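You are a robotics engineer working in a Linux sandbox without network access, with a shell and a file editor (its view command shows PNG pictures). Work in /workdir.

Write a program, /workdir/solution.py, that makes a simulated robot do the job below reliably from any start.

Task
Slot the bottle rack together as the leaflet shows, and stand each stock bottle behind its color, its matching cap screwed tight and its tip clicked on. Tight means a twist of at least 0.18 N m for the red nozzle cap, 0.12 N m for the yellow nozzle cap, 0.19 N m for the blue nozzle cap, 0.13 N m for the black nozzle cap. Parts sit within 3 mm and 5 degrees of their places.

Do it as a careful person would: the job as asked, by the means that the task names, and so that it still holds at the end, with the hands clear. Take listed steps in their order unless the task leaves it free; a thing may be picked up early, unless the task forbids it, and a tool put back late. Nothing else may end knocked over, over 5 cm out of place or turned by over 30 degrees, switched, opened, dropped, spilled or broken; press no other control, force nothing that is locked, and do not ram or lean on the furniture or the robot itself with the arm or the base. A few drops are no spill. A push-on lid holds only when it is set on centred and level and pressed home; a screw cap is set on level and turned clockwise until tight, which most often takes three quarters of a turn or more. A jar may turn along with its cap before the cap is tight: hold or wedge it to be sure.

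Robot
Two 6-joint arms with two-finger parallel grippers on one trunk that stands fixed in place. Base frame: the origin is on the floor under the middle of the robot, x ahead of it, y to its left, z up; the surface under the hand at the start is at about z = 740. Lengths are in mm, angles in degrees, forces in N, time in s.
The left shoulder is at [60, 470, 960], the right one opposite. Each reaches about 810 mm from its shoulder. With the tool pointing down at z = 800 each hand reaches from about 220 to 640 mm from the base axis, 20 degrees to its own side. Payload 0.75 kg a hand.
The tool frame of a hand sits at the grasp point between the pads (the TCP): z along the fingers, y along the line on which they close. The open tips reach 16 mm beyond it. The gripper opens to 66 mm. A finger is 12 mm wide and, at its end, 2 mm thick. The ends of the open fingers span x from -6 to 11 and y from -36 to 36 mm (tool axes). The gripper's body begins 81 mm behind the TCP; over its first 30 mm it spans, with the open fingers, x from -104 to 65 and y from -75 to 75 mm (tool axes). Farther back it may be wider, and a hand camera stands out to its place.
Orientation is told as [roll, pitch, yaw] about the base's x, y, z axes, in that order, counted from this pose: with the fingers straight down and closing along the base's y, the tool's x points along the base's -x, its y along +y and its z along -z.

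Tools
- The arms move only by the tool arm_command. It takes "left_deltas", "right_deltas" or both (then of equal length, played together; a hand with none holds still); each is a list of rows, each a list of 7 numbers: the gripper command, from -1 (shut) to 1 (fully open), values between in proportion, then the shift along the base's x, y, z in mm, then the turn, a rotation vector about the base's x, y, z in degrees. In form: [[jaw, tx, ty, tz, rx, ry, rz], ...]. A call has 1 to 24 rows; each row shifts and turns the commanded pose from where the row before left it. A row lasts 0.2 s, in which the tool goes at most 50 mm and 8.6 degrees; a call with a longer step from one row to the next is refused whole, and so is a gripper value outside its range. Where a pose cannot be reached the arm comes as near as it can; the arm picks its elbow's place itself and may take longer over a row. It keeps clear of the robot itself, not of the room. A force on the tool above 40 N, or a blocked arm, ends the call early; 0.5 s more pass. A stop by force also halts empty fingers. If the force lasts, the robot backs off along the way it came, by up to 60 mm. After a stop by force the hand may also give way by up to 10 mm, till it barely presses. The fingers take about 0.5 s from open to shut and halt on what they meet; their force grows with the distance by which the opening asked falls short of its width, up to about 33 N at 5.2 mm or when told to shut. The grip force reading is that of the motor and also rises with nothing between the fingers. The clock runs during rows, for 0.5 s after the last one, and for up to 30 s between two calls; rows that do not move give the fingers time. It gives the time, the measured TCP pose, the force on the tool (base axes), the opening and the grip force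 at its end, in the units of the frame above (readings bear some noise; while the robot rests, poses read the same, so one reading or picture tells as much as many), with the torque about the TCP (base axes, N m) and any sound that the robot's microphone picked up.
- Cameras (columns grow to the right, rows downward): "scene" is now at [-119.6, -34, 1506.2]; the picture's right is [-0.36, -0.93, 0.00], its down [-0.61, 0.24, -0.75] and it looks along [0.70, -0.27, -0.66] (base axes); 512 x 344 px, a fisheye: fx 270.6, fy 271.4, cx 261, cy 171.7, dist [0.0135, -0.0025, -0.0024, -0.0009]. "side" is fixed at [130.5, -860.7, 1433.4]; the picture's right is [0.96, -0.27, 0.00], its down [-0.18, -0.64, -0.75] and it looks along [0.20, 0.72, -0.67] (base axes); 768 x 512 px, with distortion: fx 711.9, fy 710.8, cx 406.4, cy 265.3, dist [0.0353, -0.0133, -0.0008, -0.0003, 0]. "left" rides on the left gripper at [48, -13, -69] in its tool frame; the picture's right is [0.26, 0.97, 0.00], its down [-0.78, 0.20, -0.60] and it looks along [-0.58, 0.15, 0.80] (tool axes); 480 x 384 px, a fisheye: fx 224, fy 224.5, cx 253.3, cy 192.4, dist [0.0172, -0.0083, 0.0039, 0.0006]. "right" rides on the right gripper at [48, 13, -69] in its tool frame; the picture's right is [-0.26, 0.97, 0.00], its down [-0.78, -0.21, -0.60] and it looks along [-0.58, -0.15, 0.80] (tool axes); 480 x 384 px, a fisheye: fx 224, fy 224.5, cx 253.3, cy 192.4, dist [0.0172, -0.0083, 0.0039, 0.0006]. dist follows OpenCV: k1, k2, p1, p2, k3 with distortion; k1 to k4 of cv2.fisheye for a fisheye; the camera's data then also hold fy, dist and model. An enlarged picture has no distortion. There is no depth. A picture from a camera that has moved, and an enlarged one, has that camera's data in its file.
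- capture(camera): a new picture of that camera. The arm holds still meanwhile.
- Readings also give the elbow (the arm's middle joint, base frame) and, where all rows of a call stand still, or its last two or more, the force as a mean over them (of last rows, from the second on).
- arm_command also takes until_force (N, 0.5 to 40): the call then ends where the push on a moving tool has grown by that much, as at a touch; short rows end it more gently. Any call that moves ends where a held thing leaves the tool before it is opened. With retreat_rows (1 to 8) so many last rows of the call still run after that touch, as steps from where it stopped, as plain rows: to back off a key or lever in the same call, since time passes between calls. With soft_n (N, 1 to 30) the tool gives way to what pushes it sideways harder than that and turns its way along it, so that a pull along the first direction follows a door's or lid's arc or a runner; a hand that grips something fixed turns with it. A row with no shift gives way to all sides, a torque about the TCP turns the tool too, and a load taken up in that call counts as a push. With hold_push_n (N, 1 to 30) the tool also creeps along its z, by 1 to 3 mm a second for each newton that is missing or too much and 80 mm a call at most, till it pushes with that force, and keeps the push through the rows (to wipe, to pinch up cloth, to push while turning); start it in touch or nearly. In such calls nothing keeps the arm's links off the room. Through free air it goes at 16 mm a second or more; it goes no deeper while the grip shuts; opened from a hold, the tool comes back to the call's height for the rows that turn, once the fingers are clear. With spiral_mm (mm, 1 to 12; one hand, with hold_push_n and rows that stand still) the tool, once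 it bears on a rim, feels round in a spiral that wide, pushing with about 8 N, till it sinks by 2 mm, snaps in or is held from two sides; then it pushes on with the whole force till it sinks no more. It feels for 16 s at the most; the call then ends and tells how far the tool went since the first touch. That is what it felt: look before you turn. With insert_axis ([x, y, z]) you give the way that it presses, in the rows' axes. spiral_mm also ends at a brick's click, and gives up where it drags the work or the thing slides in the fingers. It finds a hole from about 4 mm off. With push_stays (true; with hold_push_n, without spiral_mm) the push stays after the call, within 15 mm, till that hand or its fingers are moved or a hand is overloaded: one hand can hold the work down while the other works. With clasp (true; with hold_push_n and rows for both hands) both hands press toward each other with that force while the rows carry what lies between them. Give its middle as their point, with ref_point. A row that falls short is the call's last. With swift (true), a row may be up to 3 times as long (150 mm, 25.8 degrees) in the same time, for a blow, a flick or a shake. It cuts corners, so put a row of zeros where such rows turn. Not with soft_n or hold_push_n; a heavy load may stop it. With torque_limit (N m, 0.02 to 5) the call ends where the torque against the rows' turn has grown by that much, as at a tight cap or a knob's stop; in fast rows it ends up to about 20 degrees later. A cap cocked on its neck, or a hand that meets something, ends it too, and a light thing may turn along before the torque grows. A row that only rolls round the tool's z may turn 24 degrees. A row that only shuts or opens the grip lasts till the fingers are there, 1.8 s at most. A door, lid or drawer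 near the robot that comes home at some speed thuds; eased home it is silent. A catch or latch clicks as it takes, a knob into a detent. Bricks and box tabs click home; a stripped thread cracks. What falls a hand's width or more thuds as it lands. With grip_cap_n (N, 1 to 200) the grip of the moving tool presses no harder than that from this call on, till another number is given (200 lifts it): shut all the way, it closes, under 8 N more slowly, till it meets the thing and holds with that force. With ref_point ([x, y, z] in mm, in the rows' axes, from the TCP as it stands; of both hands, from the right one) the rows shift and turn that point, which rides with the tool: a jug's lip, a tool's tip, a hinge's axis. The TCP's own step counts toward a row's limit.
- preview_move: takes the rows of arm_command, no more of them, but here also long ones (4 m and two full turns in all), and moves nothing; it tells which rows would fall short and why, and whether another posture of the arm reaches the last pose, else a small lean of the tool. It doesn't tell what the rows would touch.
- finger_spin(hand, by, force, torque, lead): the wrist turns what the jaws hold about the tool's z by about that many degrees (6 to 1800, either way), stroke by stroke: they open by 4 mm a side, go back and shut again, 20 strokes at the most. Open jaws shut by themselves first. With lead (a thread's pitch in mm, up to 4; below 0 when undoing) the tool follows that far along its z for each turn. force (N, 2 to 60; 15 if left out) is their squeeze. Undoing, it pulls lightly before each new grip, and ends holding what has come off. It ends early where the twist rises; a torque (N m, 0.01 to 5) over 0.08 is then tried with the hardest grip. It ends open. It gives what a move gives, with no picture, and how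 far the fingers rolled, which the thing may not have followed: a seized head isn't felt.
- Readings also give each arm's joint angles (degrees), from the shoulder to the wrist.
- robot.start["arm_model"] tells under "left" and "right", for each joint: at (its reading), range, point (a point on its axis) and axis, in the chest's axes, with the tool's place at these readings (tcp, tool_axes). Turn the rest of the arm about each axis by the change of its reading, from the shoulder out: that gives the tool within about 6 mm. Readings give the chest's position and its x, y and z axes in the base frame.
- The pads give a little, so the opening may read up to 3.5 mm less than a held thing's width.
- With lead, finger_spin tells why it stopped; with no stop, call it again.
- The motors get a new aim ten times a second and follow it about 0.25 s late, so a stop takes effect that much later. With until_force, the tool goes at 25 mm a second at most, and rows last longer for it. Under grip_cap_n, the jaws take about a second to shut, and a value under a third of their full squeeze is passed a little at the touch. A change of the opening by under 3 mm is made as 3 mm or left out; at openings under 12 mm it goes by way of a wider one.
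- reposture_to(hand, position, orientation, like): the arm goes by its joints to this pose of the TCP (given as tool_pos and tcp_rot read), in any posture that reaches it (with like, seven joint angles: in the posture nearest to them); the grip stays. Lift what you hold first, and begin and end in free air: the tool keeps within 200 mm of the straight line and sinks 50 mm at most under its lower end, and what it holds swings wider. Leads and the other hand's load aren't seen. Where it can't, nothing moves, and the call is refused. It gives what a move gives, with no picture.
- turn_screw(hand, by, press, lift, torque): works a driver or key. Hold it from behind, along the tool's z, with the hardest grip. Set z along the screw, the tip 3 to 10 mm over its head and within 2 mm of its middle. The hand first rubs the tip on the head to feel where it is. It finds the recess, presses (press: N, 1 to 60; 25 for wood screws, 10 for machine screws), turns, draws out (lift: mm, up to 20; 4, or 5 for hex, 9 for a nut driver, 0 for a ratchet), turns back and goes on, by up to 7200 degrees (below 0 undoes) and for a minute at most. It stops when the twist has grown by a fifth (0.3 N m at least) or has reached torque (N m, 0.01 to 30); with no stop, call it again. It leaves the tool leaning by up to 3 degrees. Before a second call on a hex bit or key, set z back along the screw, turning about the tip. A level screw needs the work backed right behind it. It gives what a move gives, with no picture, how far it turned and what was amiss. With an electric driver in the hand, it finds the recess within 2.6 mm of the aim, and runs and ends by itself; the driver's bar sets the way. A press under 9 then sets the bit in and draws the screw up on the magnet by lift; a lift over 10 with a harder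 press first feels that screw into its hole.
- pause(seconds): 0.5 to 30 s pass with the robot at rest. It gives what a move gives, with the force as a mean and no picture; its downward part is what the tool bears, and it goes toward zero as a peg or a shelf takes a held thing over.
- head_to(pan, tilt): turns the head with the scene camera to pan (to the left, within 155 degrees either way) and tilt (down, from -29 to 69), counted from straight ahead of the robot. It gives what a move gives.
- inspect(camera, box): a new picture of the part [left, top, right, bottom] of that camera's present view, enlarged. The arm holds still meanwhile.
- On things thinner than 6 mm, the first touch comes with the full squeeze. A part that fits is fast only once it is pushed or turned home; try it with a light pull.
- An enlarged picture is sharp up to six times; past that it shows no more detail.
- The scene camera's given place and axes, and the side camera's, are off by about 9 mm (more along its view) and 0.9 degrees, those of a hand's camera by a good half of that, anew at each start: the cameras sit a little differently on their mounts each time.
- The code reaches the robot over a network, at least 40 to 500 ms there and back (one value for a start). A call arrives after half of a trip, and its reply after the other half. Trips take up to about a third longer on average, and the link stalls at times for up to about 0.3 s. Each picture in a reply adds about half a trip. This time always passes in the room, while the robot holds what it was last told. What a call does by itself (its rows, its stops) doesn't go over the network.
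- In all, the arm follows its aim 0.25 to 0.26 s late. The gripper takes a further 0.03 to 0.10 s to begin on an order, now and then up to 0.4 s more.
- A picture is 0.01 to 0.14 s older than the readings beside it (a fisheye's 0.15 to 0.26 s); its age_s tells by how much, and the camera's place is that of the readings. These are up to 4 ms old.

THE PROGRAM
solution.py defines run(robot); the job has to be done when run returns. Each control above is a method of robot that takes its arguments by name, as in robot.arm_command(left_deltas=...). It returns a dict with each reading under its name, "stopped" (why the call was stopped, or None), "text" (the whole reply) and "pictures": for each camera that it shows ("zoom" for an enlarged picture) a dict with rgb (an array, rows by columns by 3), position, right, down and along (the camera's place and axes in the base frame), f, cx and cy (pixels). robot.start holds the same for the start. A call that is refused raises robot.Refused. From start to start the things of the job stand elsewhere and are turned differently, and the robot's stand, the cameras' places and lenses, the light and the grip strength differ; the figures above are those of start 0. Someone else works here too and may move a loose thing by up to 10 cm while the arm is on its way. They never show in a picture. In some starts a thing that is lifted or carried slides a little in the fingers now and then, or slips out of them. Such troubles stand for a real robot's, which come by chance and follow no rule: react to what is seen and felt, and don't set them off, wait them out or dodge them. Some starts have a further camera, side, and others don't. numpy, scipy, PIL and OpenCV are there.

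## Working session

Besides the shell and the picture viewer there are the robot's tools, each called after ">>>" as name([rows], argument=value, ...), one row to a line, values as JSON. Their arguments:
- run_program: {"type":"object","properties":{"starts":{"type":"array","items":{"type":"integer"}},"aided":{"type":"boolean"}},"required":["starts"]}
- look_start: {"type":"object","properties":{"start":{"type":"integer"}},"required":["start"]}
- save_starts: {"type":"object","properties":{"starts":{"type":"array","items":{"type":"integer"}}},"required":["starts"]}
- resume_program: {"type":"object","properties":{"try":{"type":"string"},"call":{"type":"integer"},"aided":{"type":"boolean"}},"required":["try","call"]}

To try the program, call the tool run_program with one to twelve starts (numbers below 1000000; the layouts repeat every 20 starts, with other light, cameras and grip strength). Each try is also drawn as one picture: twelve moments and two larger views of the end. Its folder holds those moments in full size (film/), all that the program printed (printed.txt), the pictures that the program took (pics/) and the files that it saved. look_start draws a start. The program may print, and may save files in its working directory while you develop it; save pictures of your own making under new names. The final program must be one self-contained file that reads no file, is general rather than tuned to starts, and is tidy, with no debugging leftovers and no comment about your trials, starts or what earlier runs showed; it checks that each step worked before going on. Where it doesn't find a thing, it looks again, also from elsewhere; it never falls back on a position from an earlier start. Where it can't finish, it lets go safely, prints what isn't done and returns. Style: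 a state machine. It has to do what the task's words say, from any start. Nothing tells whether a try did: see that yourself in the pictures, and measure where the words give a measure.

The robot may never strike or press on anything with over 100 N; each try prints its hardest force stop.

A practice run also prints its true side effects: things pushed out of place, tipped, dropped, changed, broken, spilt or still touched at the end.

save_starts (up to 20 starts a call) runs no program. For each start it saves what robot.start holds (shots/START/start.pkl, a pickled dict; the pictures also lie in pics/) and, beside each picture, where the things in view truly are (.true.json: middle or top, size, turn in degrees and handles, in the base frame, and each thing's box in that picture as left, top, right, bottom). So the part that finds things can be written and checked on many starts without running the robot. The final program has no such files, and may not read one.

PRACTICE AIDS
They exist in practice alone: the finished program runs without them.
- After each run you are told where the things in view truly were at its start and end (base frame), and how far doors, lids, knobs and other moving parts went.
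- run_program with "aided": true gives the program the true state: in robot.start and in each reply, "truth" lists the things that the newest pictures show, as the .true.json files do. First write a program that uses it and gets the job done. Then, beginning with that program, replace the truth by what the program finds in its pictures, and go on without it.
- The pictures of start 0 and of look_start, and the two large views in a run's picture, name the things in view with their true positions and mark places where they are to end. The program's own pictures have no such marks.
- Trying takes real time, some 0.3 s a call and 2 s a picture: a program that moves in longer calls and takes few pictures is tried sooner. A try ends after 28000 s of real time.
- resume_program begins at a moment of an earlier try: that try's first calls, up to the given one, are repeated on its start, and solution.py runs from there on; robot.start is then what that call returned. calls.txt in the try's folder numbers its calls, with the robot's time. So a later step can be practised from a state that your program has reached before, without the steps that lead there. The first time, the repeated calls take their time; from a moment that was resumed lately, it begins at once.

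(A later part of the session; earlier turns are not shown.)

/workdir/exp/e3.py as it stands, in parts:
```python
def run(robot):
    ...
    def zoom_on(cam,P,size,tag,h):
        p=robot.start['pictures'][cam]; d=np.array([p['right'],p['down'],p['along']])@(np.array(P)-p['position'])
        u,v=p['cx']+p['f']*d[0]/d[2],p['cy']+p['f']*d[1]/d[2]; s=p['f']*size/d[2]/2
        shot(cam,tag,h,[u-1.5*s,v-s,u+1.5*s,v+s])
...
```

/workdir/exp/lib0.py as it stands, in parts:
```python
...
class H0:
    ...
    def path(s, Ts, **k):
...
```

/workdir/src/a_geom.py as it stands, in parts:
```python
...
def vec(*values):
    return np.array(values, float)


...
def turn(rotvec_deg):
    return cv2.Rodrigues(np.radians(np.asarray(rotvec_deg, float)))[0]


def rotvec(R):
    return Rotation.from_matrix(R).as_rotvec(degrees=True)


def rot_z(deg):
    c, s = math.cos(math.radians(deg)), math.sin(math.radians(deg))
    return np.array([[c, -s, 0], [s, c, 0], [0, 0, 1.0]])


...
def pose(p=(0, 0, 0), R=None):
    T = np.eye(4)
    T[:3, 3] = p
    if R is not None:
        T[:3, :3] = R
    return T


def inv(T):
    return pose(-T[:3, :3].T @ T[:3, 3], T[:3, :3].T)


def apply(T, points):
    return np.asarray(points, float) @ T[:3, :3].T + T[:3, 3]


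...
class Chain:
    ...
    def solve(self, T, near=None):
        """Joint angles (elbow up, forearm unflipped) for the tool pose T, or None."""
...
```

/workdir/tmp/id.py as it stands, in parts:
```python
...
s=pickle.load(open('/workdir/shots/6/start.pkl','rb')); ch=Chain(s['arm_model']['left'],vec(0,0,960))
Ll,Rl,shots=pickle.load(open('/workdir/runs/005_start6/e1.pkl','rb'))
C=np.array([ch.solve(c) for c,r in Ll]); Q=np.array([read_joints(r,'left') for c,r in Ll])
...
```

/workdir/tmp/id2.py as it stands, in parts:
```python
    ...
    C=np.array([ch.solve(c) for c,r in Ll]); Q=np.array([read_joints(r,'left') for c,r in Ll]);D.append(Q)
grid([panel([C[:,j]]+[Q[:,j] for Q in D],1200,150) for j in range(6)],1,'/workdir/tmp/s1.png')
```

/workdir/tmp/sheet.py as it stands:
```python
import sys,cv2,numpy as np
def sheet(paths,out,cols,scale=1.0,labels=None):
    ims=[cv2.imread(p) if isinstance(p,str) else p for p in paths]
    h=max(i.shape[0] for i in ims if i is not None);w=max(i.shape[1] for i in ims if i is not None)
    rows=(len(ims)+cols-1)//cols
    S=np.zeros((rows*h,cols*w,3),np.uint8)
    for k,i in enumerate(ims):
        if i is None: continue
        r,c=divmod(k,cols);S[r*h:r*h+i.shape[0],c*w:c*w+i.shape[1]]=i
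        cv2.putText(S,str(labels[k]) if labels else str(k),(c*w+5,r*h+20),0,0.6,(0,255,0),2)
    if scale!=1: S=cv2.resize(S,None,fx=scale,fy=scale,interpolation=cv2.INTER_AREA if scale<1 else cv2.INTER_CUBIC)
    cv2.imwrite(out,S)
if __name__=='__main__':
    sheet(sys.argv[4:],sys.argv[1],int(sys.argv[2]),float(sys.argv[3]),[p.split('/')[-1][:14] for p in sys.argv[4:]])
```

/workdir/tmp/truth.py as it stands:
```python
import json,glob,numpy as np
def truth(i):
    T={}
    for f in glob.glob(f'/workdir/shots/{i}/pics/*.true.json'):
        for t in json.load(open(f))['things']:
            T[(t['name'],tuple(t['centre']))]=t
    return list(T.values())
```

View /workdir/tmp/s2.png

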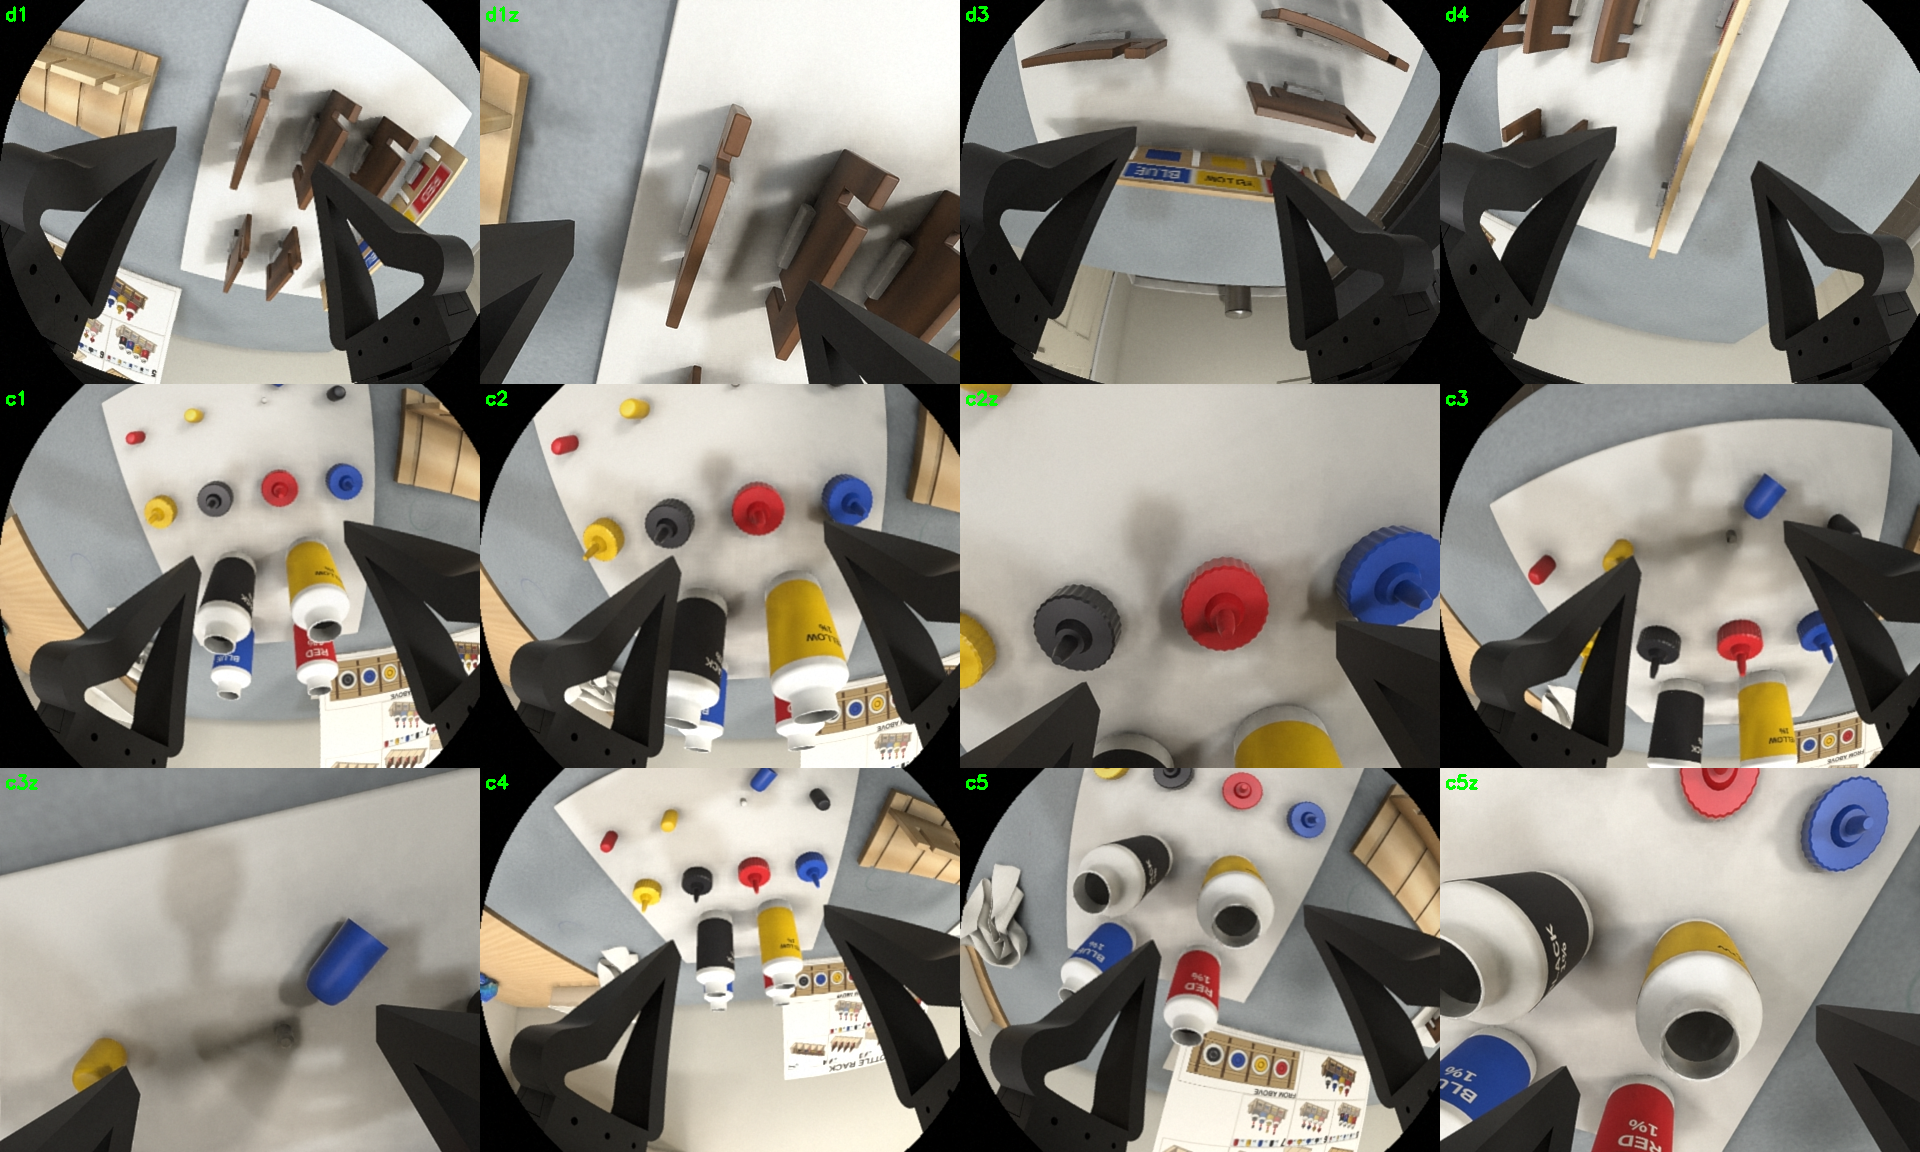

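```bash
cd /workdir; cat > src/b_shapes.py <<'E'


# ---------------------------------------------------------------- solid models

PINE, WALNUT, RED, YELLOW, BLUE, BLACK, WHITE, TABLE, OPEN = range(9)
COLORS = {"red": RED, "yellow": YELLOW, "blue": BLUE, "black": BLACK}


class Faceted:
    """A union of convex pieces, with the straight edges that a camera can follow."""

    def __init__(self, material, pieces, edges, step=2.0):
        self.material = material
        width = max(len(piece) for piece in pieces)
        self.planes = np.array([list(piece) + [piece[0]] * (width - len(piece)) for piece in pieces], np.float32)
        points, tangents = [], []
        for a, b in edges:
            a, b = vec(*a), vec(*b)
            n = max(1, int(np.linalg.norm(b - a) / step))
            points += [a + (b - a) * (i + 0.5) / n for i in range(n)]
            tangents += [(b - a) / n] * n
        self.points, self.tangents = np.array(points), np.array(tangents)
        corners = np.array(edges, float).reshape(-1, 3)
        self.middle = (corners.min(0) + corners.max(0)) / 2
        self.radius = np.linalg.norm(corners - self.middle, axis=1).max() + 2

    def outline(self, eye):
        return self.points, self.tangents

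    def cast(self, eye, rays):
        """Distance to the first hit, and its material and normal."""
        normals = self.planes[..., :3]
        slope = (rays.astype(np.float32) @ normals.reshape(-1, 3).T).reshape(len(rays), *normals.shape[:2])
        slope[np.abs(slope) < 1e-7] = 1e-7
        t = (self.planes[..., 3] - normals @ eye).astype(np.float32) / slope
        entries = np.where(slope < 0, t, -np.inf)
        enter = entries.max(2)
        leave = np.where(slope > 0, t, np.inf).min(2)
        enter = np.where((enter < leave) & (enter > 0), enter, np.inf)
        rows, piece = np.arange(len(rays)), enter.argmin(1)
        return enter[rows, piece], np.full(len(rays), self.material), normals[piece, entries[rows, piece].argmax(1)]


def box_planes(low, high):
    return [(*(-np.eye(3)[k]), -low[k]) for k in range(3)] + [(*np.eye(3)[k], high[k]) for k in range(3)]


def notched_plate(half, y, z, top=(), bottom=(), bevel=0.25):
    """Pieces and edges of a plate along x; each notch is (middle, width, depth)."""
    notches = sorted([(*n, True) for n in top] + [(*n, False) for n in bottom])
    pieces, start = [], -half
    for middle, width, depth, on_top in notches:
        pieces.append(box_planes((start, y[0], z[0]), (middle - width / 2, y[1], z[1])))
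        low, high = (z[0], z[1] - depth) if on_top else (z[0] + depth, z[1])
        pieces.append(box_planes((middle - width / 2 - 1, y[0], low), (middle + width / 2 + 1, y[1], high)))
        start = middle + width / 2
    pieces.append(box_planes((start, y[0], z[0]), (half, y[1], z[1])))
    end, z0, z1 = half - bevel, z[0] + bevel, z[1] - bevel
    ring = [(-end, z0)]
    for middle, width, depth in sorted(bottom):
        w = width / 2 + bevel
        ring += [(middle - w, z0), (middle - w, z0 + depth), (middle + w, z0 + depth), (middle + w, z0)]
    ring += [(end, z0), (end, z1)]
    for middle, width, depth in sorted(top, reverse=True):
        w = width / 2 + bevel
        ring += [(middle + w, z1), (middle + w, z1 - depth), (middle - w, z1 - depth), (middle - w, z1)]
    ring.append((-end, z1))
    faces = (y[0] + bevel, y[1] - bevel)
    edges = [((a[0], face, a[1]), (b[0], face, b[1])) for a, b in zip(ring, ring[1:] + ring[:1]) for face in faces]
    edges += [((x, faces[0], h), (x, faces[1], h)) for x, h in ring]
    return pieces, edges


class Turned:
    """A body of revolution about z. Each profile row is radius, height, the material up to
    the next row, and whether the circle there shows as an edge."""

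    def __init__(self, profile, step=1.0):
        self.profile, self.step = profile, step
        table = np.array(profile, float)
        self.r0, self.z0, self.r1, self.z1 = table[:-1, 0], table[:-1, 1], table[1:, 0], table[1:, 1]
        self.materials = table[:-1, 2].astype(int)
        self.middle = vec(0, 0, (table[:, 1].min() + table[:, 1].max()) / 2)
        self.radius = np.hypot(table[:, 0], table[:, 1] - self.middle[2]).max() + 2
        points, tangents = [], []
        for r, z, _, shows in profile:
            if shows:
                n = int(2 * math.pi * r / step)
                a = np.arange(n) * 2 * math.pi / n
                points.append(np.c_[r * np.cos(a), r * np.sin(a), np.full(n, z)])
                tangents.append(np.c_[-np.sin(a), np.cos(a), np.zeros(n)] * step)
        self.points, self.tangents = np.vstack(points), np.vstack(tangents)

    def outline(self, eye):
        points, tangents = [self.points], [self.tangents]
        bearing, distance = math.atan2(eye[1], eye[0]), math.hypot(eye[0], eye[1]) + 1e-9
        for r0, z0, r1, z1 in zip(self.r0, self.z0, self.r1, self.z1):
            if z1 - z0 < 0.5:
                continue
            grazing = (r0 + (r1 - r0) * (eye[2] - z0) / (z1 - z0)) / distance
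            if abs(grazing) < 1:
                n = max(1, int(math.hypot(r1 - r0, z1 - z0) / self.step))
                for a in (bearing - math.acos(grazing), bearing + math.acos(grazing)):
                    low, high = vec(r0 * math.cos(a), r0 * math.sin(a), z0), vec(r1 * math.cos(a), r1 * math.sin(a), z1)
                    points.append(low + np.outer((np.arange(n) + 0.5) / n, high - low))
                    tangents.append(np.tile((high - low) / n, (n, 1)))
        return np.vstack(points), np.vstack(tangents)

    def cast(self, eye, rays):
        dr, dz = self.r1 - self.r0, self.z1 - self.z0
        dz = np.where(np.abs(dz) < 0.01, 0.01, dz)
        k = dr / dz
        base, rate = self.r0 + k * (eye[2] - self.z0), rays[:, 2:] * k
        a = (rays[:, :2] ** 2).sum(1)[:, None] - rate ** 2
        b = (rays[:, :2] @ eye[:2])[:, None] - rate * base
        square = b * b - a * (eye[:2] @ eye[:2] - base ** 2)
        root = np.sqrt(np.maximum(square, 0))
        t = np.stack([-b - root, -b + root]) / np.where(np.abs(a) < 1e-12, 1e-12, a)
        share = (eye[2] + t * rays[:, 2:] - self.z0) / dz
        t = np.where((square > 0) & (share >= 0) & (share <= 1) & (t > 0), t, np.inf).min(0)
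        part = t.argmin(1)
        t = t[np.arange(len(rays)), part]
        outward = eye[:2] + rays[:, :2] * np.where(np.isfinite(t), t, 0)[:, None]
        outward /= np.linalg.norm(outward, axis=1, keepdims=True) + 1e-9
        normal = np.c_[outward * dz[part, None], -dr[part]] / np.hypot(dr, dz)[part, None]
        return t, self.materials[part], normal
E
cat > src/c_vision.py <<'E'


# ---------------------------------------------------------------- pictures

class View:
    """One picture with its lens; T is the camera's place as the robot reports it."""

    def __init__(self, picture, cast=(0.0, 0.0)):
        self.rgb = np.ascontiguousarray(picture["rgb"])
        self.height, self.width = self.rgb.shape[:2]
        u, _, vt = np.linalg.svd(np.c_[picture["right"], picture["down"], picture["along"]])
        self.T = pose(picture["position"], u @ vt)
        self.focal = vec(picture["f"], picture.get("fy", picture["f"]))
        self.centre = vec(picture["cx"], picture["cy"])
        self.fisheye = picture.get("model") == "fisheye"
        self.dist = np.array(picture["dist"], float) if self.fisheye else None
        smooth = cv2.GaussianBlur(self.rgb.astype(np.float32), (0, 0), 0.6)
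        red, green, blue = np.moveaxis(np.log(smooth + 8), 2, 0)
        light = (red + green + blue) / 3
        self.level = float(np.percentile(light[::3, ::3], 90))
        self.features = np.dstack([red - green - cast[0], blue - green - cast[1], light - self.level]).astype(np.float32)
        self.tones = smooth

    def bent(self, theta):
        s = theta * theta
        k = self.dist
        return theta * (1 + s * (k[0] + s * (k[1] + s * (k[2] + s * k[3]))))

    def project(self, P):
        """Pixels of points given in the camera's frame."""
        if self.fisheye:
            r = np.hypot(P[..., 0], P[..., 1]) + 1e-9
            scale = self.bent(np.minimum(np.arctan2(r, P[..., 2]), 1.5)) / r
        else:
            scale = 1 / np.maximum(P[..., 2], 1e-3)
        return P[..., :2] * scale[..., None] * self.focal + self.centre

    def rays(self, uv):
        xy = (np.asarray(uv, float) - self.centre) / self.focal
        r = np.hypot(xy[..., 0], xy[..., 1]) + 1e-9
        theta = np.arctan(r)
        if self.fisheye:
            theta = r.copy()
            for _ in range(4):
                theta += r - self.bent(theta)
        return np.concatenate([xy * (np.sin(theta) / r)[..., None], np.cos(theta)[..., None]], -1)

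    def shows(self, uv, margin=3):
        inside = (uv[..., 0] >= margin) & (uv[..., 0] < self.width - margin)
        inside &= (uv[..., 1] >= margin) & (uv[..., 1] < self.height - margin)
        if self.fisheye and self.width < 500:
            inside &= np.linalg.norm(uv - self.centre, axis=-1) < 228 - margin
        return inside

    def sample(self, image, uv):
        grid = uv.reshape(-1, uv.shape[-2], 2).astype(np.float32)
        out = cv2.remap(image, grid[..., 0], grid[..., 1], cv2.INTER_LINEAR, borderMode=cv2.BORDER_REPLICATE)
        return out.reshape(*uv.shape[:-1], -1)

    @property
    def odds(self):
        if not hasattr(self, "_odds"):
            self._odds = material_odds(self.features)
        return self._odds

    def odds_at(self, uv, material):
        u = np.clip(np.rint(uv[..., 0]).astype(int), 0, self.width - 1)
        v = np.clip(np.rint(uv[..., 1]).astype(int), 0, self.height - 1)
        return self.odds[v, u, material]


# Mean and spread of each material in log(red/green), log(blue/green) and log brightness.
PALETTE = np.array([
    [0.20, -0.33, -0.30, 0.09, 0.13, 0.40],
    [0.40, -0.22, -1.10, 0.12, 0.13, 0.40],
    [1.15, 0.00, -0.95, 0.35, 0.18, 0.50],
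    [0.20, -1.40, -0.70, 0.15, 0.50, 0.50],
    [-0.55, 0.70, -0.80, 0.25, 0.30, 0.50],
    [0.00, 0.00, -1.70, 0.10, 0.10, 0.45],
    [0.01, -0.02, -0.15, 0.04, 0.06, 0.35],
    [-0.08, 0.07, -0.35, 0.04, 0.05, 0.30]], np.float32)


def material_odds(features):
    """For each pixel, the chance of each material."""
    out = np.empty(features.shape[:2] + (len(PALETTE),), np.float32)
    for k, row in enumerate(PALETTE):
        misfit = (((features - row[:3]) / row[3:]) ** 2).sum(-1)
        out[..., k] = (1 + misfit / 6) ** -4.5 / row[3:].prod()
    return out / out.sum(-1, keepdims=True)


def colour_cast(picture):
    """The camera's tint, taken from the bright, nearly grey pixels."""
    view = View(picture)
    a, b, light = view.features[view.tones.max(-1) < 250].T
    bright = light > np.percentile(light, 80)
    tint = vec(0.03, -0.05)
    for reach in (0.2, 0.12, 0.06):
        grey = bright & (np.hypot(a - tint[0], b - tint[1]) < reach)
        if grey.sum() > 50:
            tint = vec(np.median(a[grey]), np.median(b[grey]))
    return tint


# ---------------------------------------------------------------- fitting models to pictures

class Body:
    """Rigidly joined shapes at the pose T. `spread` is the doubt about that pose, in mm and
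    degrees along the base axes, or None for a body that only hides others."""

    def __init__(self, parts, T, spread=None, rides=False):
        self.parts = parts if isinstance(parts, list) else [(parts, np.eye(4))]
        self.T, self.rides = T.copy(), rides
        self.spread = None if spread is None else np.array(spread, float)
        self.seen, self.agreement, self.doubt = 0, 0.0, None


def trace(bodies, eye, rays):
    """Distance, material, normal and body index of what each ray meets first."""
    depth, material = np.full(len(rays), np.inf), np.full(len(rays), OPEN)
    normal, owner = np.zeros((len(rays), 3)), np.full(len(rays), -1)
    for index, body in enumerate(bodies):
        for shape, place in body.parts:
            T = body.T @ place
            to_middle = apply(T, shape.middle) - eye
            gap = to_middle @ to_middle - shape.radius ** 2
            near = np.flatnonzero(rays @ to_middle > math.sqrt(gap)) if gap > 0 else np.arange(len(rays))
            if len(near):
                t, m, n = shape.cast(apply(inv(T), eye), rays[near] @ T[:3, :3])
                first = t < depth[near]
                hit = near[first]
                depth[hit], material[hit], normal[hit], owner[hit] = t[first], m[first], n[first] @ T[:3, :3].T, index
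    return depth, material, normal, owner


def visible_edges(view, camera, bodies, index, spacing=4.0, most=700):
    """Points of a body's edges that the view shows, with the materials on their two sides."""
    body, eye, to_camera = bodies[index], camera[:3, 3], inv(camera)
    points, tangents = [], []
    for shape, place in body.parts:
        T = body.T @ place
        p, t = shape.outline(apply(inv(T), eye))
        points.append(apply(T, p))
        tangents.append(t @ T[:3, :3].T)
    P, tangent = np.vstack(points), np.vstack(tangents)
    local = apply(to_camera, P)
    uv = view.project(local)
    along = view.project(apply(to_camera, P + tangent)) - uv
    length = np.linalg.norm(along, axis=1) + 1e-9
    share = np.minimum(length / spacing, 1) * view.shows(uv) * (local[:, 2] > 5)
    share *= min(1, 2 * most / max(share.sum(), 1))
    keep = np.flatnonzero(np.diff(np.floor(np.r_[0, np.cumsum(share)])) > 0)
    P, uv = P[keep], uv[keep]
    across = np.c_[-along[keep, 1], along[keep, 0]] / length[keep, None]
    distance = np.linalg.norm(P - eye, axis=1)
    reach = np.maximum(1.3, 0.75 * view.focal[0] / distance)[:, None]
    rays = view.rays(np.vstack([uv - reach * across, uv + reach * across])) @ camera[:3, :3].T
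    depth, material, normal, owner = (a.reshape(2, len(P), *a.shape[1:]) for a in trace(bodies, eye, rays))
    on_body = (owner == index) & (np.abs(depth - distance) < 12)
    clear = (depth > distance - 1.5) | (on_body & (depth > distance - 6))
    crease = (material[0] != material[1]) | ((normal[0] * normal[1]).sum(-1) < 0.6)
    with np.errstate(invalid="ignore"):
        crease |= ~(np.abs(depth[0] - depth[1]) < 8)
    good = on_body.any(0) & clear.all(0) & crease
    return {"local": apply(inv(body.T), P[good]), "across": across[good], "material": material[:, good],
            "rise": normal[1, good, 2] - normal[0, good, 2]}


def edge_evidence(view, uv, edges, reach):
    """How much each offset along the normals looks like the expected edge."""
    across, (left, right) = edges["across"], edges["material"]
    offsets = np.arange(-reach - 3, reach + 3.5)
    line = uv[:, None] + offsets[:, None] * across[:, None]
    sideways = across[:, None, ::-1] * (1, -1)
    tones = sum(view.sample(view.tones, line + k * sideways) for k in (-1, 0, 1)) / 3
    change = (tones[:, 4:-2] - tones[:, 2:-4]) / ((tones[:, 5:-1] + tones[:, 1:-5]) / 2 + 12)
    light = change.mean(-1)
    strength = np.sqrt(light ** 2 + 2.0 * ((change - light[..., None]) ** 2).sum(-1))
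    steep = np.linalg.norm(tones[:, 4:-2] - tones[:, 2:-4], axis=-1)

    def fits(own, other):
        chance = view.odds_at(line, np.minimum(np.where(own == OPEN, other, own), TABLE)[:, None])
        return np.where((own == OPEN)[:, None], 1 - chance, chance)

    before, after = fits(left, right), fits(right, left)
    sides = (0.06 + (before[:, :-6] + before[:, 1:-5]) / 2) * (0.06 + (after[:, 6:] + after[:, 5:-1]) / 2)
    same = (left == right)[:, None]
    wrong_way = same & (np.abs(edges["rise"]) > 0.6)[:, None] & (light * edges["rise"][:, None] < 0)
    score = sides * np.where(wrong_way, 0.3, 1.0) * strength / (strength + 0.12) * np.where(same, 0.7, 1.0)
    peak = np.zeros_like(steep, bool)
    peak[:, 1:-1] = (steep[:, 1:-1] >= steep[:, :-2]) & (steep[:, 1:-1] > steep[:, 2:])
    peak &= (strength > 0.03) & view.shows(line[:, 3:-3], 2)
    curve = np.ones_like(steep)
    curve[:, 1:-1] = 2 * steep[:, 1:-1] - steep[:, :-2] - steep[:, 2:]
    place = offsets[3:-3] + np.gradient(steep, axis=1) / np.maximum(curve, 1e-6)
    return np.where(peak, score, 0.0), np.where(peak, place, 0.0)


def skew_rows(gradient, arm):
    """Derivative of gradient . dP for a shift (mm) and a turn (degrees) with lever `arm`."""
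    return np.c_[gradient, np.radians(np.cross(arm, gradient))]


def nudged(T, step, pivot):
    R = turn(step[3:])
    return pose(pivot + R @ (T[:3, 3] - pivot) + step[:3], R @ T[:3, :3])


def deviation(T, reference):
    return np.r_[T[:3, 3] - reference[:3, 3], rotvec(T[:3, :3] @ reference[:3, :3].T)]


def refine(views, camera, bodies, camera_doubt=None, reaches=(8, 4, 2.5), anchors=None, noise=1.0):
    """Moves the camera and the free bodies until their edges lie on those in the views.
    Returns the camera's pose and covariance; each free body gets its pose and a verdict."""
    free = [k for k, body in enumerate(bodies) if body.spread is not None]
    anchors = anchors or [camera] + [bodies[k].T for k in free]
    size = 6 * (len(free) + 1)
    prior = np.zeros((size, size))
    prior[:6, :6] = np.eye(6) * 1e6 if camera_doubt is None else np.linalg.inv(camera_doubt)
    for slot, k in enumerate(free, 1):
        spread = bodies[k].spread
        block = np.diag(spread ** -2.0) if spread.ndim == 1 else np.linalg.inv(spread)
        prior[6 * slot:6 * slot + 6, 6 * slot:6 * slot + 6] = block
    normal = prior
    for reach in reaches:
        found = []
        for k in free:
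            bodies[k].seen, bodies[k].agreement = 0, 0.0
        for view in views:
            zoom = max(1.0, view.focal[0] / 400) if len(views) > 1 else 1.0
            for slot, k in enumerate(free, 1):
                edges = visible_edges(view, camera, bodies, k)
                if len(edges["local"]):
                    uv = view.project(apply(inv(camera) @ bodies[k].T, edges["local"]))
                    found.append((view, zoom, slot, edges, uv, *edge_evidence(view, uv, edges, math.ceil(reach * zoom) + 1)))
        for width in reach * vec(0.6, 0.45, 0.3, 0.25):
            normal = prior.copy()
            poses = [camera] + [bodies[k].T for k in free]
            offset = np.concatenate([deviation(T, anchor) for T, anchor in zip(poses, anchors)])
            pull = -prior @ offset
            verdicts = []
            for view, zoom, slot, edges, uv, score, place in found:
                body, across = bodies[free[slot - 1]], edges["across"]
                P = apply(body.T, edges["local"])
                local = apply(inv(camera), P)
                now = view.project(local)
                miss = place - ((now - uv) * across).sum(1)[:, None]
                weight = score * np.exp(-0.5 * (miss / (width * zoom)) ** 2)
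                rows, best = np.arange(len(P)), weight.argmax(1)
                miss, trust = miss[rows, best], weight[rows, best] / (weight.sum(1) + 0.08)
                verdicts.append((body, len(P), ((np.abs(miss) < 1.5 * zoom) & (score[rows, best] > 0.1)).sum()))
                gradient = np.stack([((view.project(local + 0.01 * e) - now) * across).sum(1) for e in np.eye(3)], 1)
                gradient = gradient @ camera[:3, :3].T / 0.01
                J = np.zeros((len(P), size))
                J[:, 6 * slot:6 * slot + 6] = skew_rows(gradient, P - body.T[:3, 3])
                if not body.rides:
                    J[:, :6] = -skew_rows(gradient, P - camera[:3, 3])
                w = trust / (noise * zoom * max(1.0, width)) ** 2
                normal += (J.T * w) @ J
                pull += (J.T * w) @ miss
            step = np.linalg.solve(normal, pull)
            for slot, k in enumerate(free, 1):
                bodies[k].T = nudged(bodies[k].T, step[6 * slot:6 * slot + 6], bodies[k].T[:3, 3])
            moved = nudged(camera, step[:6], camera[:3, 3])
            carry = moved @ inv(camera)
            for k, body in enumerate(bodies):
                if body.rides:
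                    body.T = carry @ body.T
                    if k in free:
                        anchors[free.index(k) + 1] = carry @ anchors[free.index(k) + 1]
            camera = moved
        for body, count, matched in verdicts:
            body.agreement = (body.agreement * body.seen + matched) / (body.seen + count)
            body.seen += count
    covariance = np.linalg.inv(normal)
    for slot, k in enumerate(free, 1):
        bodies[k].doubt = covariance[6 * slot:6 * slot + 6, 6 * slot:6 * slot + 6]
    return camera, covariance[:6, :6]


def patches(view, camera, bodies, indices, count=260):
    """Points just inside the outlines of some bodies (sign 1) and just outside (sign -1)."""
    points, materials, signs = [], [], []
    for k in indices:
        edges = visible_edges(view, camera, bodies, k)
        P = apply(bodies[k].T, edges["local"])
        if not len(P):
            continue
        uv, distance = view.project(apply(inv(camera), P)), np.linalg.norm(P - camera[:3, 3], axis=1)
        scale = np.maximum(view.focal[0] / distance, 1.0)[:, None]
        for side in (-1, 1):
            for mm in (1.5, 5.0):
                rays = view.rays(uv + side * mm * scale * edges["across"]) @ camera[:3, :3].T
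                depth, material, _, owner = trace(bodies, camera[:3, 3], rays)
                own = edges["material"][int(side < 0)]
                inside = (owner == k) & (material != WHITE)
                outside = (owner < 0) & (own != OPEN) & (own != WHITE)
                use = inside | outside
                points.append((camera[:3, 3] + rays * np.where(inside, depth, distance)[:, None])[use])
                materials.append(np.where(inside, material, own)[use])
                signs.append(np.where(inside, 1.0, -1.0)[use])
    if not points or not sum(map(len, points)):
        return np.zeros((0, 3)), np.zeros(0, int), np.zeros(0)
    points, materials, signs = np.vstack(points), np.concatenate(materials), np.concatenate(signs)
    keep = np.random.default_rng(0).permutation(len(points))[:count]
    return points[keep], materials[keep], signs[keep]


def search(view, camera, marks, pivot, doubt, rounds=5, tries=900):
    """The shift and turn about `pivot`, drawn from the covariance `doubt`, that best lays the
    marks on their colours; and the share of marks that then agree."""
    points, materials, signs = marks
    if len(points) < 8:
        return np.zeros(6), 0.0
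    rng = np.random.default_rng(1)
    weights = np.where(signs > 0, 1 / max((signs > 0).sum(), 1), -1 / max((signs < 0).sum(), 1))
    root, inverse = np.linalg.cholesky(doubt), np.linalg.inv(doubt)
    parents, scale = np.zeros((1, 6)), 1.0
    for _ in range(rounds):
        steps = parents[rng.integers(len(parents), size=tries)] + scale * rng.standard_normal((tries, 6)) @ root.T
        steps[:len(parents)] = parents
        R = Rotation.from_rotvec(steps[:, 3:], degrees=True).as_matrix()
        moved = (points - pivot) @ R.transpose(0, 2, 1) + (pivot + steps[:, None, :3] - camera[:3, 3])
        uv = view.project((moved @ camera[:3, :3]).astype(np.float32))
        agree = np.where(view.shows(uv, 0), view.odds_at(uv, materials), 0.3) @ weights
        order = np.argsort(-agree + 0.004 * ((steps @ inverse) * steps).sum(1))
        parents, scale = steps[order[:10]], scale * 0.45
    return parents[0], float(agree[order[0]])
E
cat > tmp/draw.py <<'E'
def overlay(view,camera,bodies,k=2,crop=None,col=None):
    im=cv2.resize(view.rgb[:,:,::-1],None,fx=k,fy=k,interpolation=cv2.INTER_CUBIC)
    for i,b in enumerate(bodies):
        if b.spread is None: continue
        e=visible_edges(view,camera,bodies,i)
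        if not len(e['local']): continue
        uv=view.project(apply(inv(camera)@b.T,e['local']))
        sc,pl=edge_evidence(view,uv,e,3); ok=((sc>0.1)&(abs(pl)<1.5)).any(1)
        for (u,v),o in zip((uv+.5)*k-.5,ok): cv2.circle(im,(int(round(u)),int(round(v))),1,(0,255,0) if o else (255,0,255),-1)
    return im
E
cat > tmp/env.py <<'E'
import sys,pickle,glob,time,os; sys.path.insert(0,'/workdir/tmp')
for f in sorted(glob.glob('/workdir/src/[a-y]_*.py')): exec(compile(open(f).read(),f,'exec'))
exec(open('/workdir/tmp/draw.py').read())
from sheet import sheet
from truth import truth
np.set_printoptions(precision=2,suppress=True,linewidth=200)
E
cat > tmp/t1.py <<'E'
exec(open('/workdir/tmp/env.py').read())
Ll,Rl,shots=pickle.load(open('/workdir/runs/005_start6/e1.pkl','rb'))
def base(floor=12,wy=30,gw=7,sw=7,sd=25,gd=3,wh=132):
    X=[-120,-60,0,60,120]
    p,e=notched_plate(132,(-48,48),(0,floor),top=[(x,gw,gd) for x in X]); p2,e2=notched_plate(wh,(wy-3,wy+3),(floor,62),top=[(x,sw,sd) for x in X])
    return Faceted(PINE,p+p2,e+e2)
B=base(); cast=colour_cast(shots[0][2]); print(cast)
ims=[]
for t,h,p,r in shots[:12:2]:
    v=View(p,cast); b=Body(B,pose((372,121,740),rot_z(81)),[.01]*6); t0=time.time()
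    m=patches(v,v.T,[b],[0]); s,q=search(v,v.T,m,v.T[:3,3],np.diag([6,6,6,3,3,3.])**2)
    cam=inv(nudged(np.eye(4),s,v.T[:3,3]))@v.T; t1=time.time()
    cam,cov=refine([v],cam,[b],np.diag([10,10,10,5,5,5.])**2)
    print(t,s,round(q,2),deviation(cam,v.T),b.seen,round(b.agreement,2),np.sqrt(np.diag(cov)),round(t1-t0,2),round(time.time()-t1,2))
    ims.append(overlay(v,cam,[b])[:560])
sheet(ims[:4],'/workdir/tmp/s1.png',2)
E
python3 tmp/t1.py
```

```text
[ 0.   -0.02]
b1 [ 7.16 -4.86 -5.76  2.59  0.23 -0.6 ] 0.8 [-5.04  6.01  5.83 -2.83  0.3   0.74] 401 0.78 [0.39 0.76 0.33 0.17 0.12 0.06] 0.47 0.06
b2 [ 1.74 -4.59 -4.78  3.25 -0.06 -1.31] 0.87 [-1.51  5.19  2.08 -4.44  0.26  1.39] 374 0.88 [0.31 0.51 0.39 0.14 0.11 0.06] 0.32 0.05
b3 [-1.41 -2.28 -7.39  2.82 -0.91 -1.74] 0.73 [-1.07  6.88  3.7  -3.48 -0.07  1.56] 542 0.59 [0.22 0.54 0.22 0.15 0.09 0.06] 0.25 0.06
b4 [-3.33 -0.95 -8.51  1.81  0.38 -2.74] 0.87 [ 1.28  6.21  2.36 -3.68 -1.21  2.62] 485 0.8 [0.2  0.22 0.36 0.1  0.1  0.05] 0.27 0.06
b5 [ 2.2  -7.22 -4.46  3.96 -1.67 -1.84] 0.54 [-3.22  3.52  3.72 -2.88  1.25  1.5 ] 513 0.5 [0.68 0.59 0.25 0.17 0.22 0.08] 0.27 0.06
b6 [-1.35 -4.9  -3.4   1.32 -0.65 -2.01] 0.58 [-0.49  9.44  4.43 -3.25  0.37  1.57] 677 0.55 [0.24 0.41 0.21 0.13 0.09 0.07] 0.27 0.07
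```

View /workdir/tmp/s1.png

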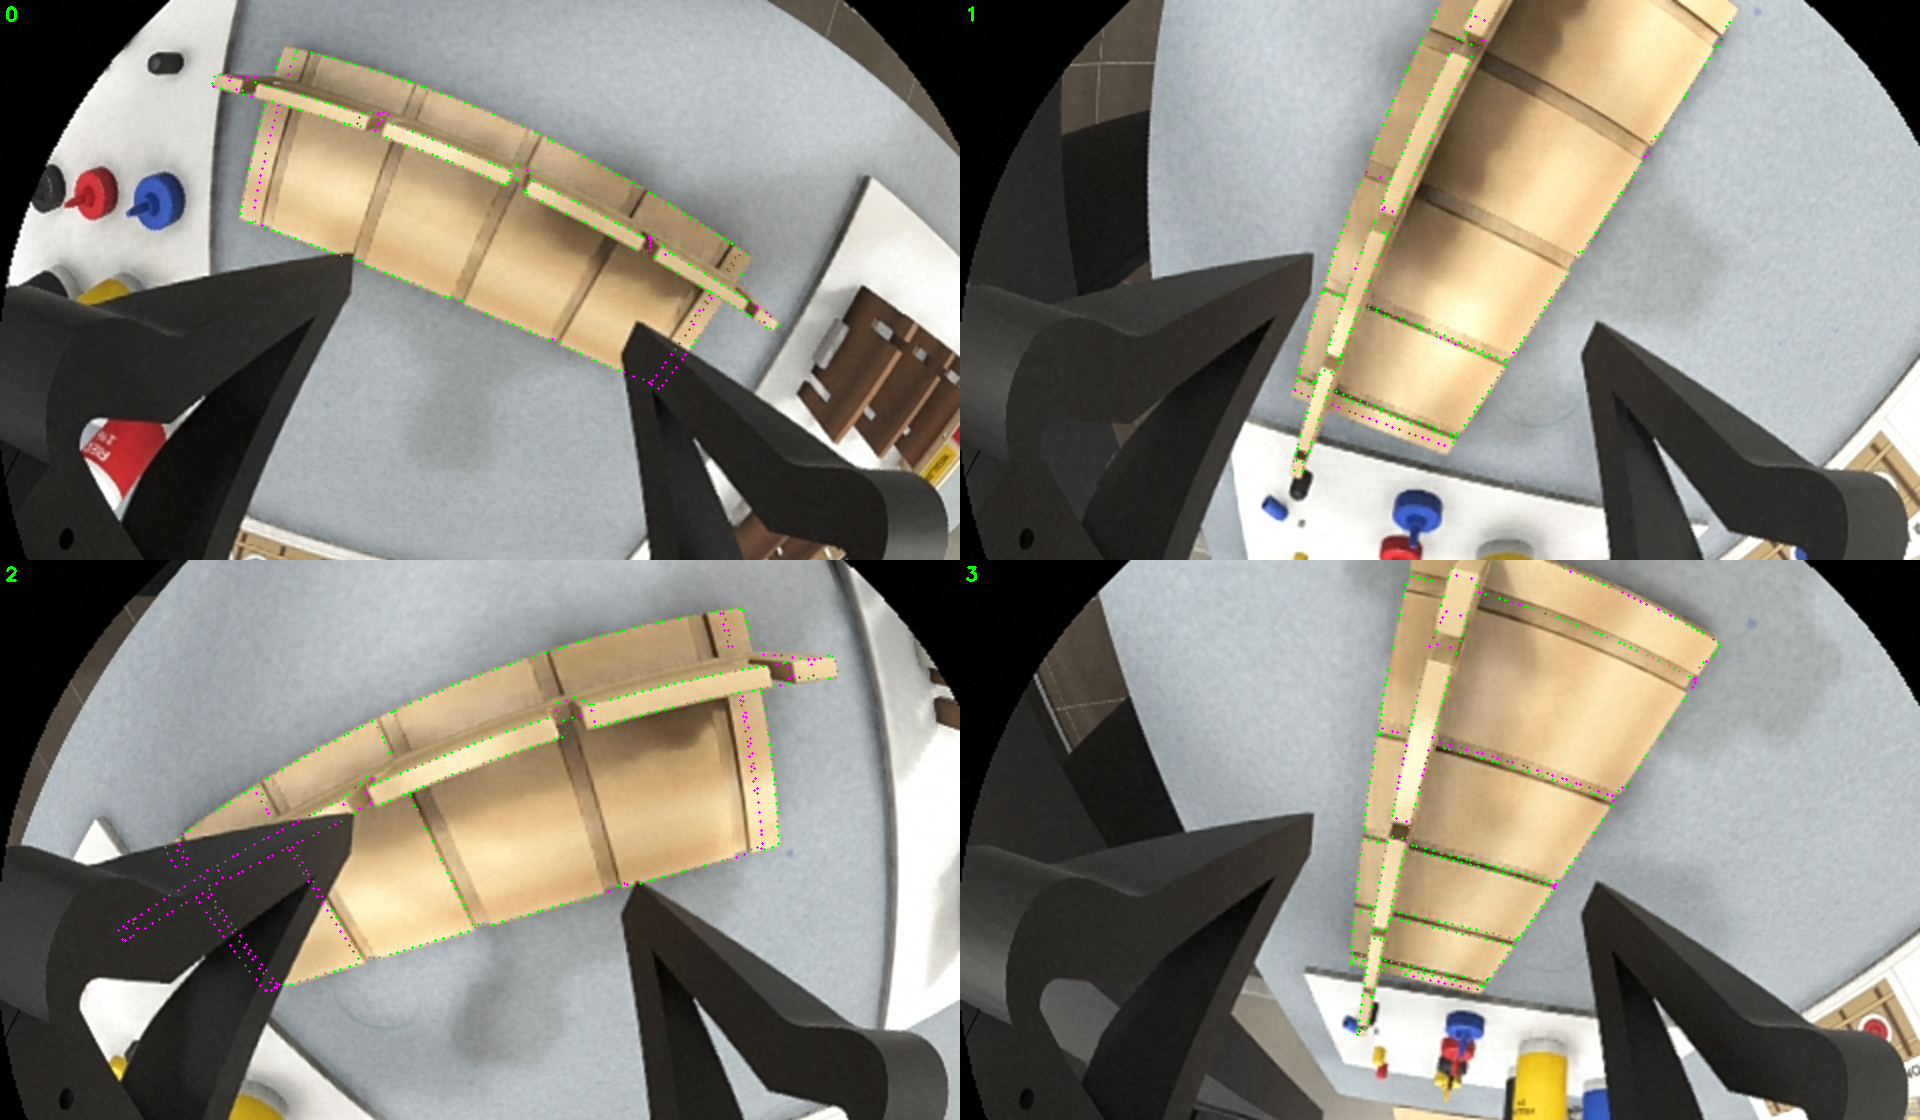

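```bash
cd /workdir; python3 - <<'E'
s=open('src/c_vision.py').read()
s=s.replace('''    with np.errstate(invalid="ignore"):
        crease |= ~(np.abs(depth[0] - depth[1]) < 8)
''','''    ends = rays.reshape(2, len(P), 3) * np.minimum(depth, 1e4)[..., None]
    crease |= (np.abs(((ends[0] - ends[1]) * normal).sum(-1)) > 1.5).any(0)
''')
open('src/c_vision.py','w').write(s)
E
cat >> tmp/draw.py <<'E'
def ortho(view,camera,T,origin,ex,ey,xr,yr,k=6,tick=10):
    xs=np.arange(xr[0],xr[1],1/k); ys=np.arange(yr[1],yr[0],-1/k)
    P=np.array(origin,float)+xs[None,:,None]*np.array(ex,float)+ys[:,None,None]*np.array(ey,float)
    uv=view.project(apply(inv(camera)@T,P)).astype(np.float32)
    im=cv2.remap(view.rgb[:,:,::-1].copy(),uv[...,0],uv[...,1],cv2.INTER_CUBIC)
    for x in np.arange(math.ceil(xr[0]/tick)*tick,xr[1],tick):
        for y in np.arange(math.ceil(yr[0]/tick)*tick,yr[1],tick):
            u,v=int((x-xr[0])*k),int((yr[1]-y)*k); cv2.circle(im,(u,v),1,(0,255,0),-1)
        cv2.putText(im,'%g'%x,(u-8,10),0,0.35,(0,255,0),1)
    for y in np.arange(math.ceil(yr[0]/tick)*tick,yr[1],tick): cv2.putText(im,'%g'%y,(0,int((yr[1]-y)*k)+3),0,0.35,(0,255,0),1)
    return im
import json
def load(path):
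    p=json.load(open(path[:-4]+'.json')); p['rgb']=cv2.imread(path)[:,:,::-1].copy(); return p
def fitdims(make,params,steps,cases,rounds=3):
    """cases: list of (view,camera,T list). make(params)->list of shapes"""
    def total(par,keep=False):
        S=make(**par); tot=0;n=0
        for c in cases:
            v,cam,Ts,occ=c
            bs=[Body(S,T,[.01]*6 if len(Ts)==1 else [1,1,.01,.01,.01,1]) for T in Ts]+occ
            cam,_=refine([v],cam,bs,np.diag([10,10,10,3,3,3.])**2,reaches=(3,))
            if keep: c[1]=cam; c[2]=[b.T for b in bs[:len(Ts)]]
            for i in range(len(Ts)):
                e=visible_edges(v,cam,bs,i,spacing=3,most=3000)
                if not len(e['local']): continue
                sc,pl=edge_evidence(v,v.project(apply(inv(cam)@bs[i].T,e['local'])),e,4)
                tot+=(sc*np.exp(-.5*(pl/1.0)**2)).max(1).sum()-0.12*len(sc); n+=len(sc)
        return tot
    best=total(params,True)
    for r in range(rounds):
        for k,st in steps.items():
            for sg in (1,-1):
                moved=False
                while True:
                    p=dict(params); p[k]+=sg*st/2**r; t=total(p)
                    if t>best: params=p; best=t; total(p,True); moved=True
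                    else: break
                if moved: break
        print(round(best,1),{k:round(v,2) for k,v in params.items()},flush=True)
    return params
E
cat > tmp/t2.py <<'E'
exec(open('/workdir/tmp/env.py').read())
Ll,Rl,shots=pickle.load(open('/workdir/runs/005_start6/e1.pkl','rb'))
def base(pitch=58,floor=12,wy=30,gw=7,sw=7,sd=25,gd=3,wh=132,wt=6,H=62):
    X=[pitch*k for k in range(-2,3)]
    p,e=notched_plate(132,(-48,48),(0,floor),top=[(x,gw,gd) for x in X]); p2,e2=notched_plate(wh,(wy-wt/2,wy+wt/2),(floor,H),top=[(x,sw,sd) for x in X])
    return Faceted(PINE,p+p2,e+e2)
B=base(); cast=colour_cast(shots[0][2]); cases=[]
pics=[shots[i][2] for i in (0,1,2,3,5,6,7,8,9,11)]+[load('runs/003_start6/pics/007_zoom.png')]
for p in pics:
    v=View(p,cast if p is not pics[-1] else colour_cast(p)); b=Body(B,pose((372,121,740),rot_z(81)),[.01]*6)
    m=patches(v,v.T,[b],[0]); s,q=search(v,v.T,m,v.T[:3,3],np.diag([6,6,6,3,3,3.] if p is not pics[-1] else [9,9,9,1,1,1])**2,rounds=7)
    cam=inv(nudged(np.eye(4),s,v.T[:3,3]))@v.T
    cam,cov=refine([v],cam,[b],np.diag([10,10,10,5,5,5.])**2); print(round(b.agreement,2),end=' ')
    cases.append([v,cam,[b.T],[]])
P=fitdims(base,dict(pitch=58,floor=12,wy=30,gw=7,sw=7,sd=25,gd=3,wh=132,wt=6,H=62),dict(pitch=.5,floor=1,wy=1,gw=.8,sw=.8,sd=1,gd=1,wt=.5,H=1),cases)
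pickle.dump(cases,open('tmp/cases.pkl','wb'))
v,cam,Ts,_=cases[9]; a=ortho(v,cam,Ts[0],(0,P['wy']+3,0),(1,0,0),(0,0,1),(-135,30),(0,70),8)
v,cam,Ts,_=cases[8]; b=ortho(v,cam,Ts[0],(0,P['wy']-3,0),(1,0,0),(0,0,1),(-135,30),(0,70),8)
cv2.imwrite('tmp/s1.png',np.vstack([a,b]))
E
python3 tmp/t2.py
```

```text
0.92 0.78 0.94 0.82 0.73 0.89 0.86 0.58 0.57 0.6 0.82 3183.2 {'pitch': 57.0, 'floor': 13.0, 'wy': 29.0, 'gw': 7, 'sw': 6.2, 'sd': 26.0, 'gd': 3, 'wh': 132, 'wt': 6, 'H': 63.0}
3245.8 {'pitch': 57.0, 'floor': 12.5, 'wy': 28.5, 'gw': 7, 'sw': 6.6, 'sd': 26.0, 'gd': 2.5, 'wh': 132, 'wt': 6, 'H': 62.5}
3269.2 {'pitch': 57.0, 'floor': 12.0, 'wy': 28.5, 'gw': 6.8, 'sw': 6.4, 'sd': 26.0, 'gd': 2.5, 'wh': 132, 'wt': 6, 'H': 62.25}
```

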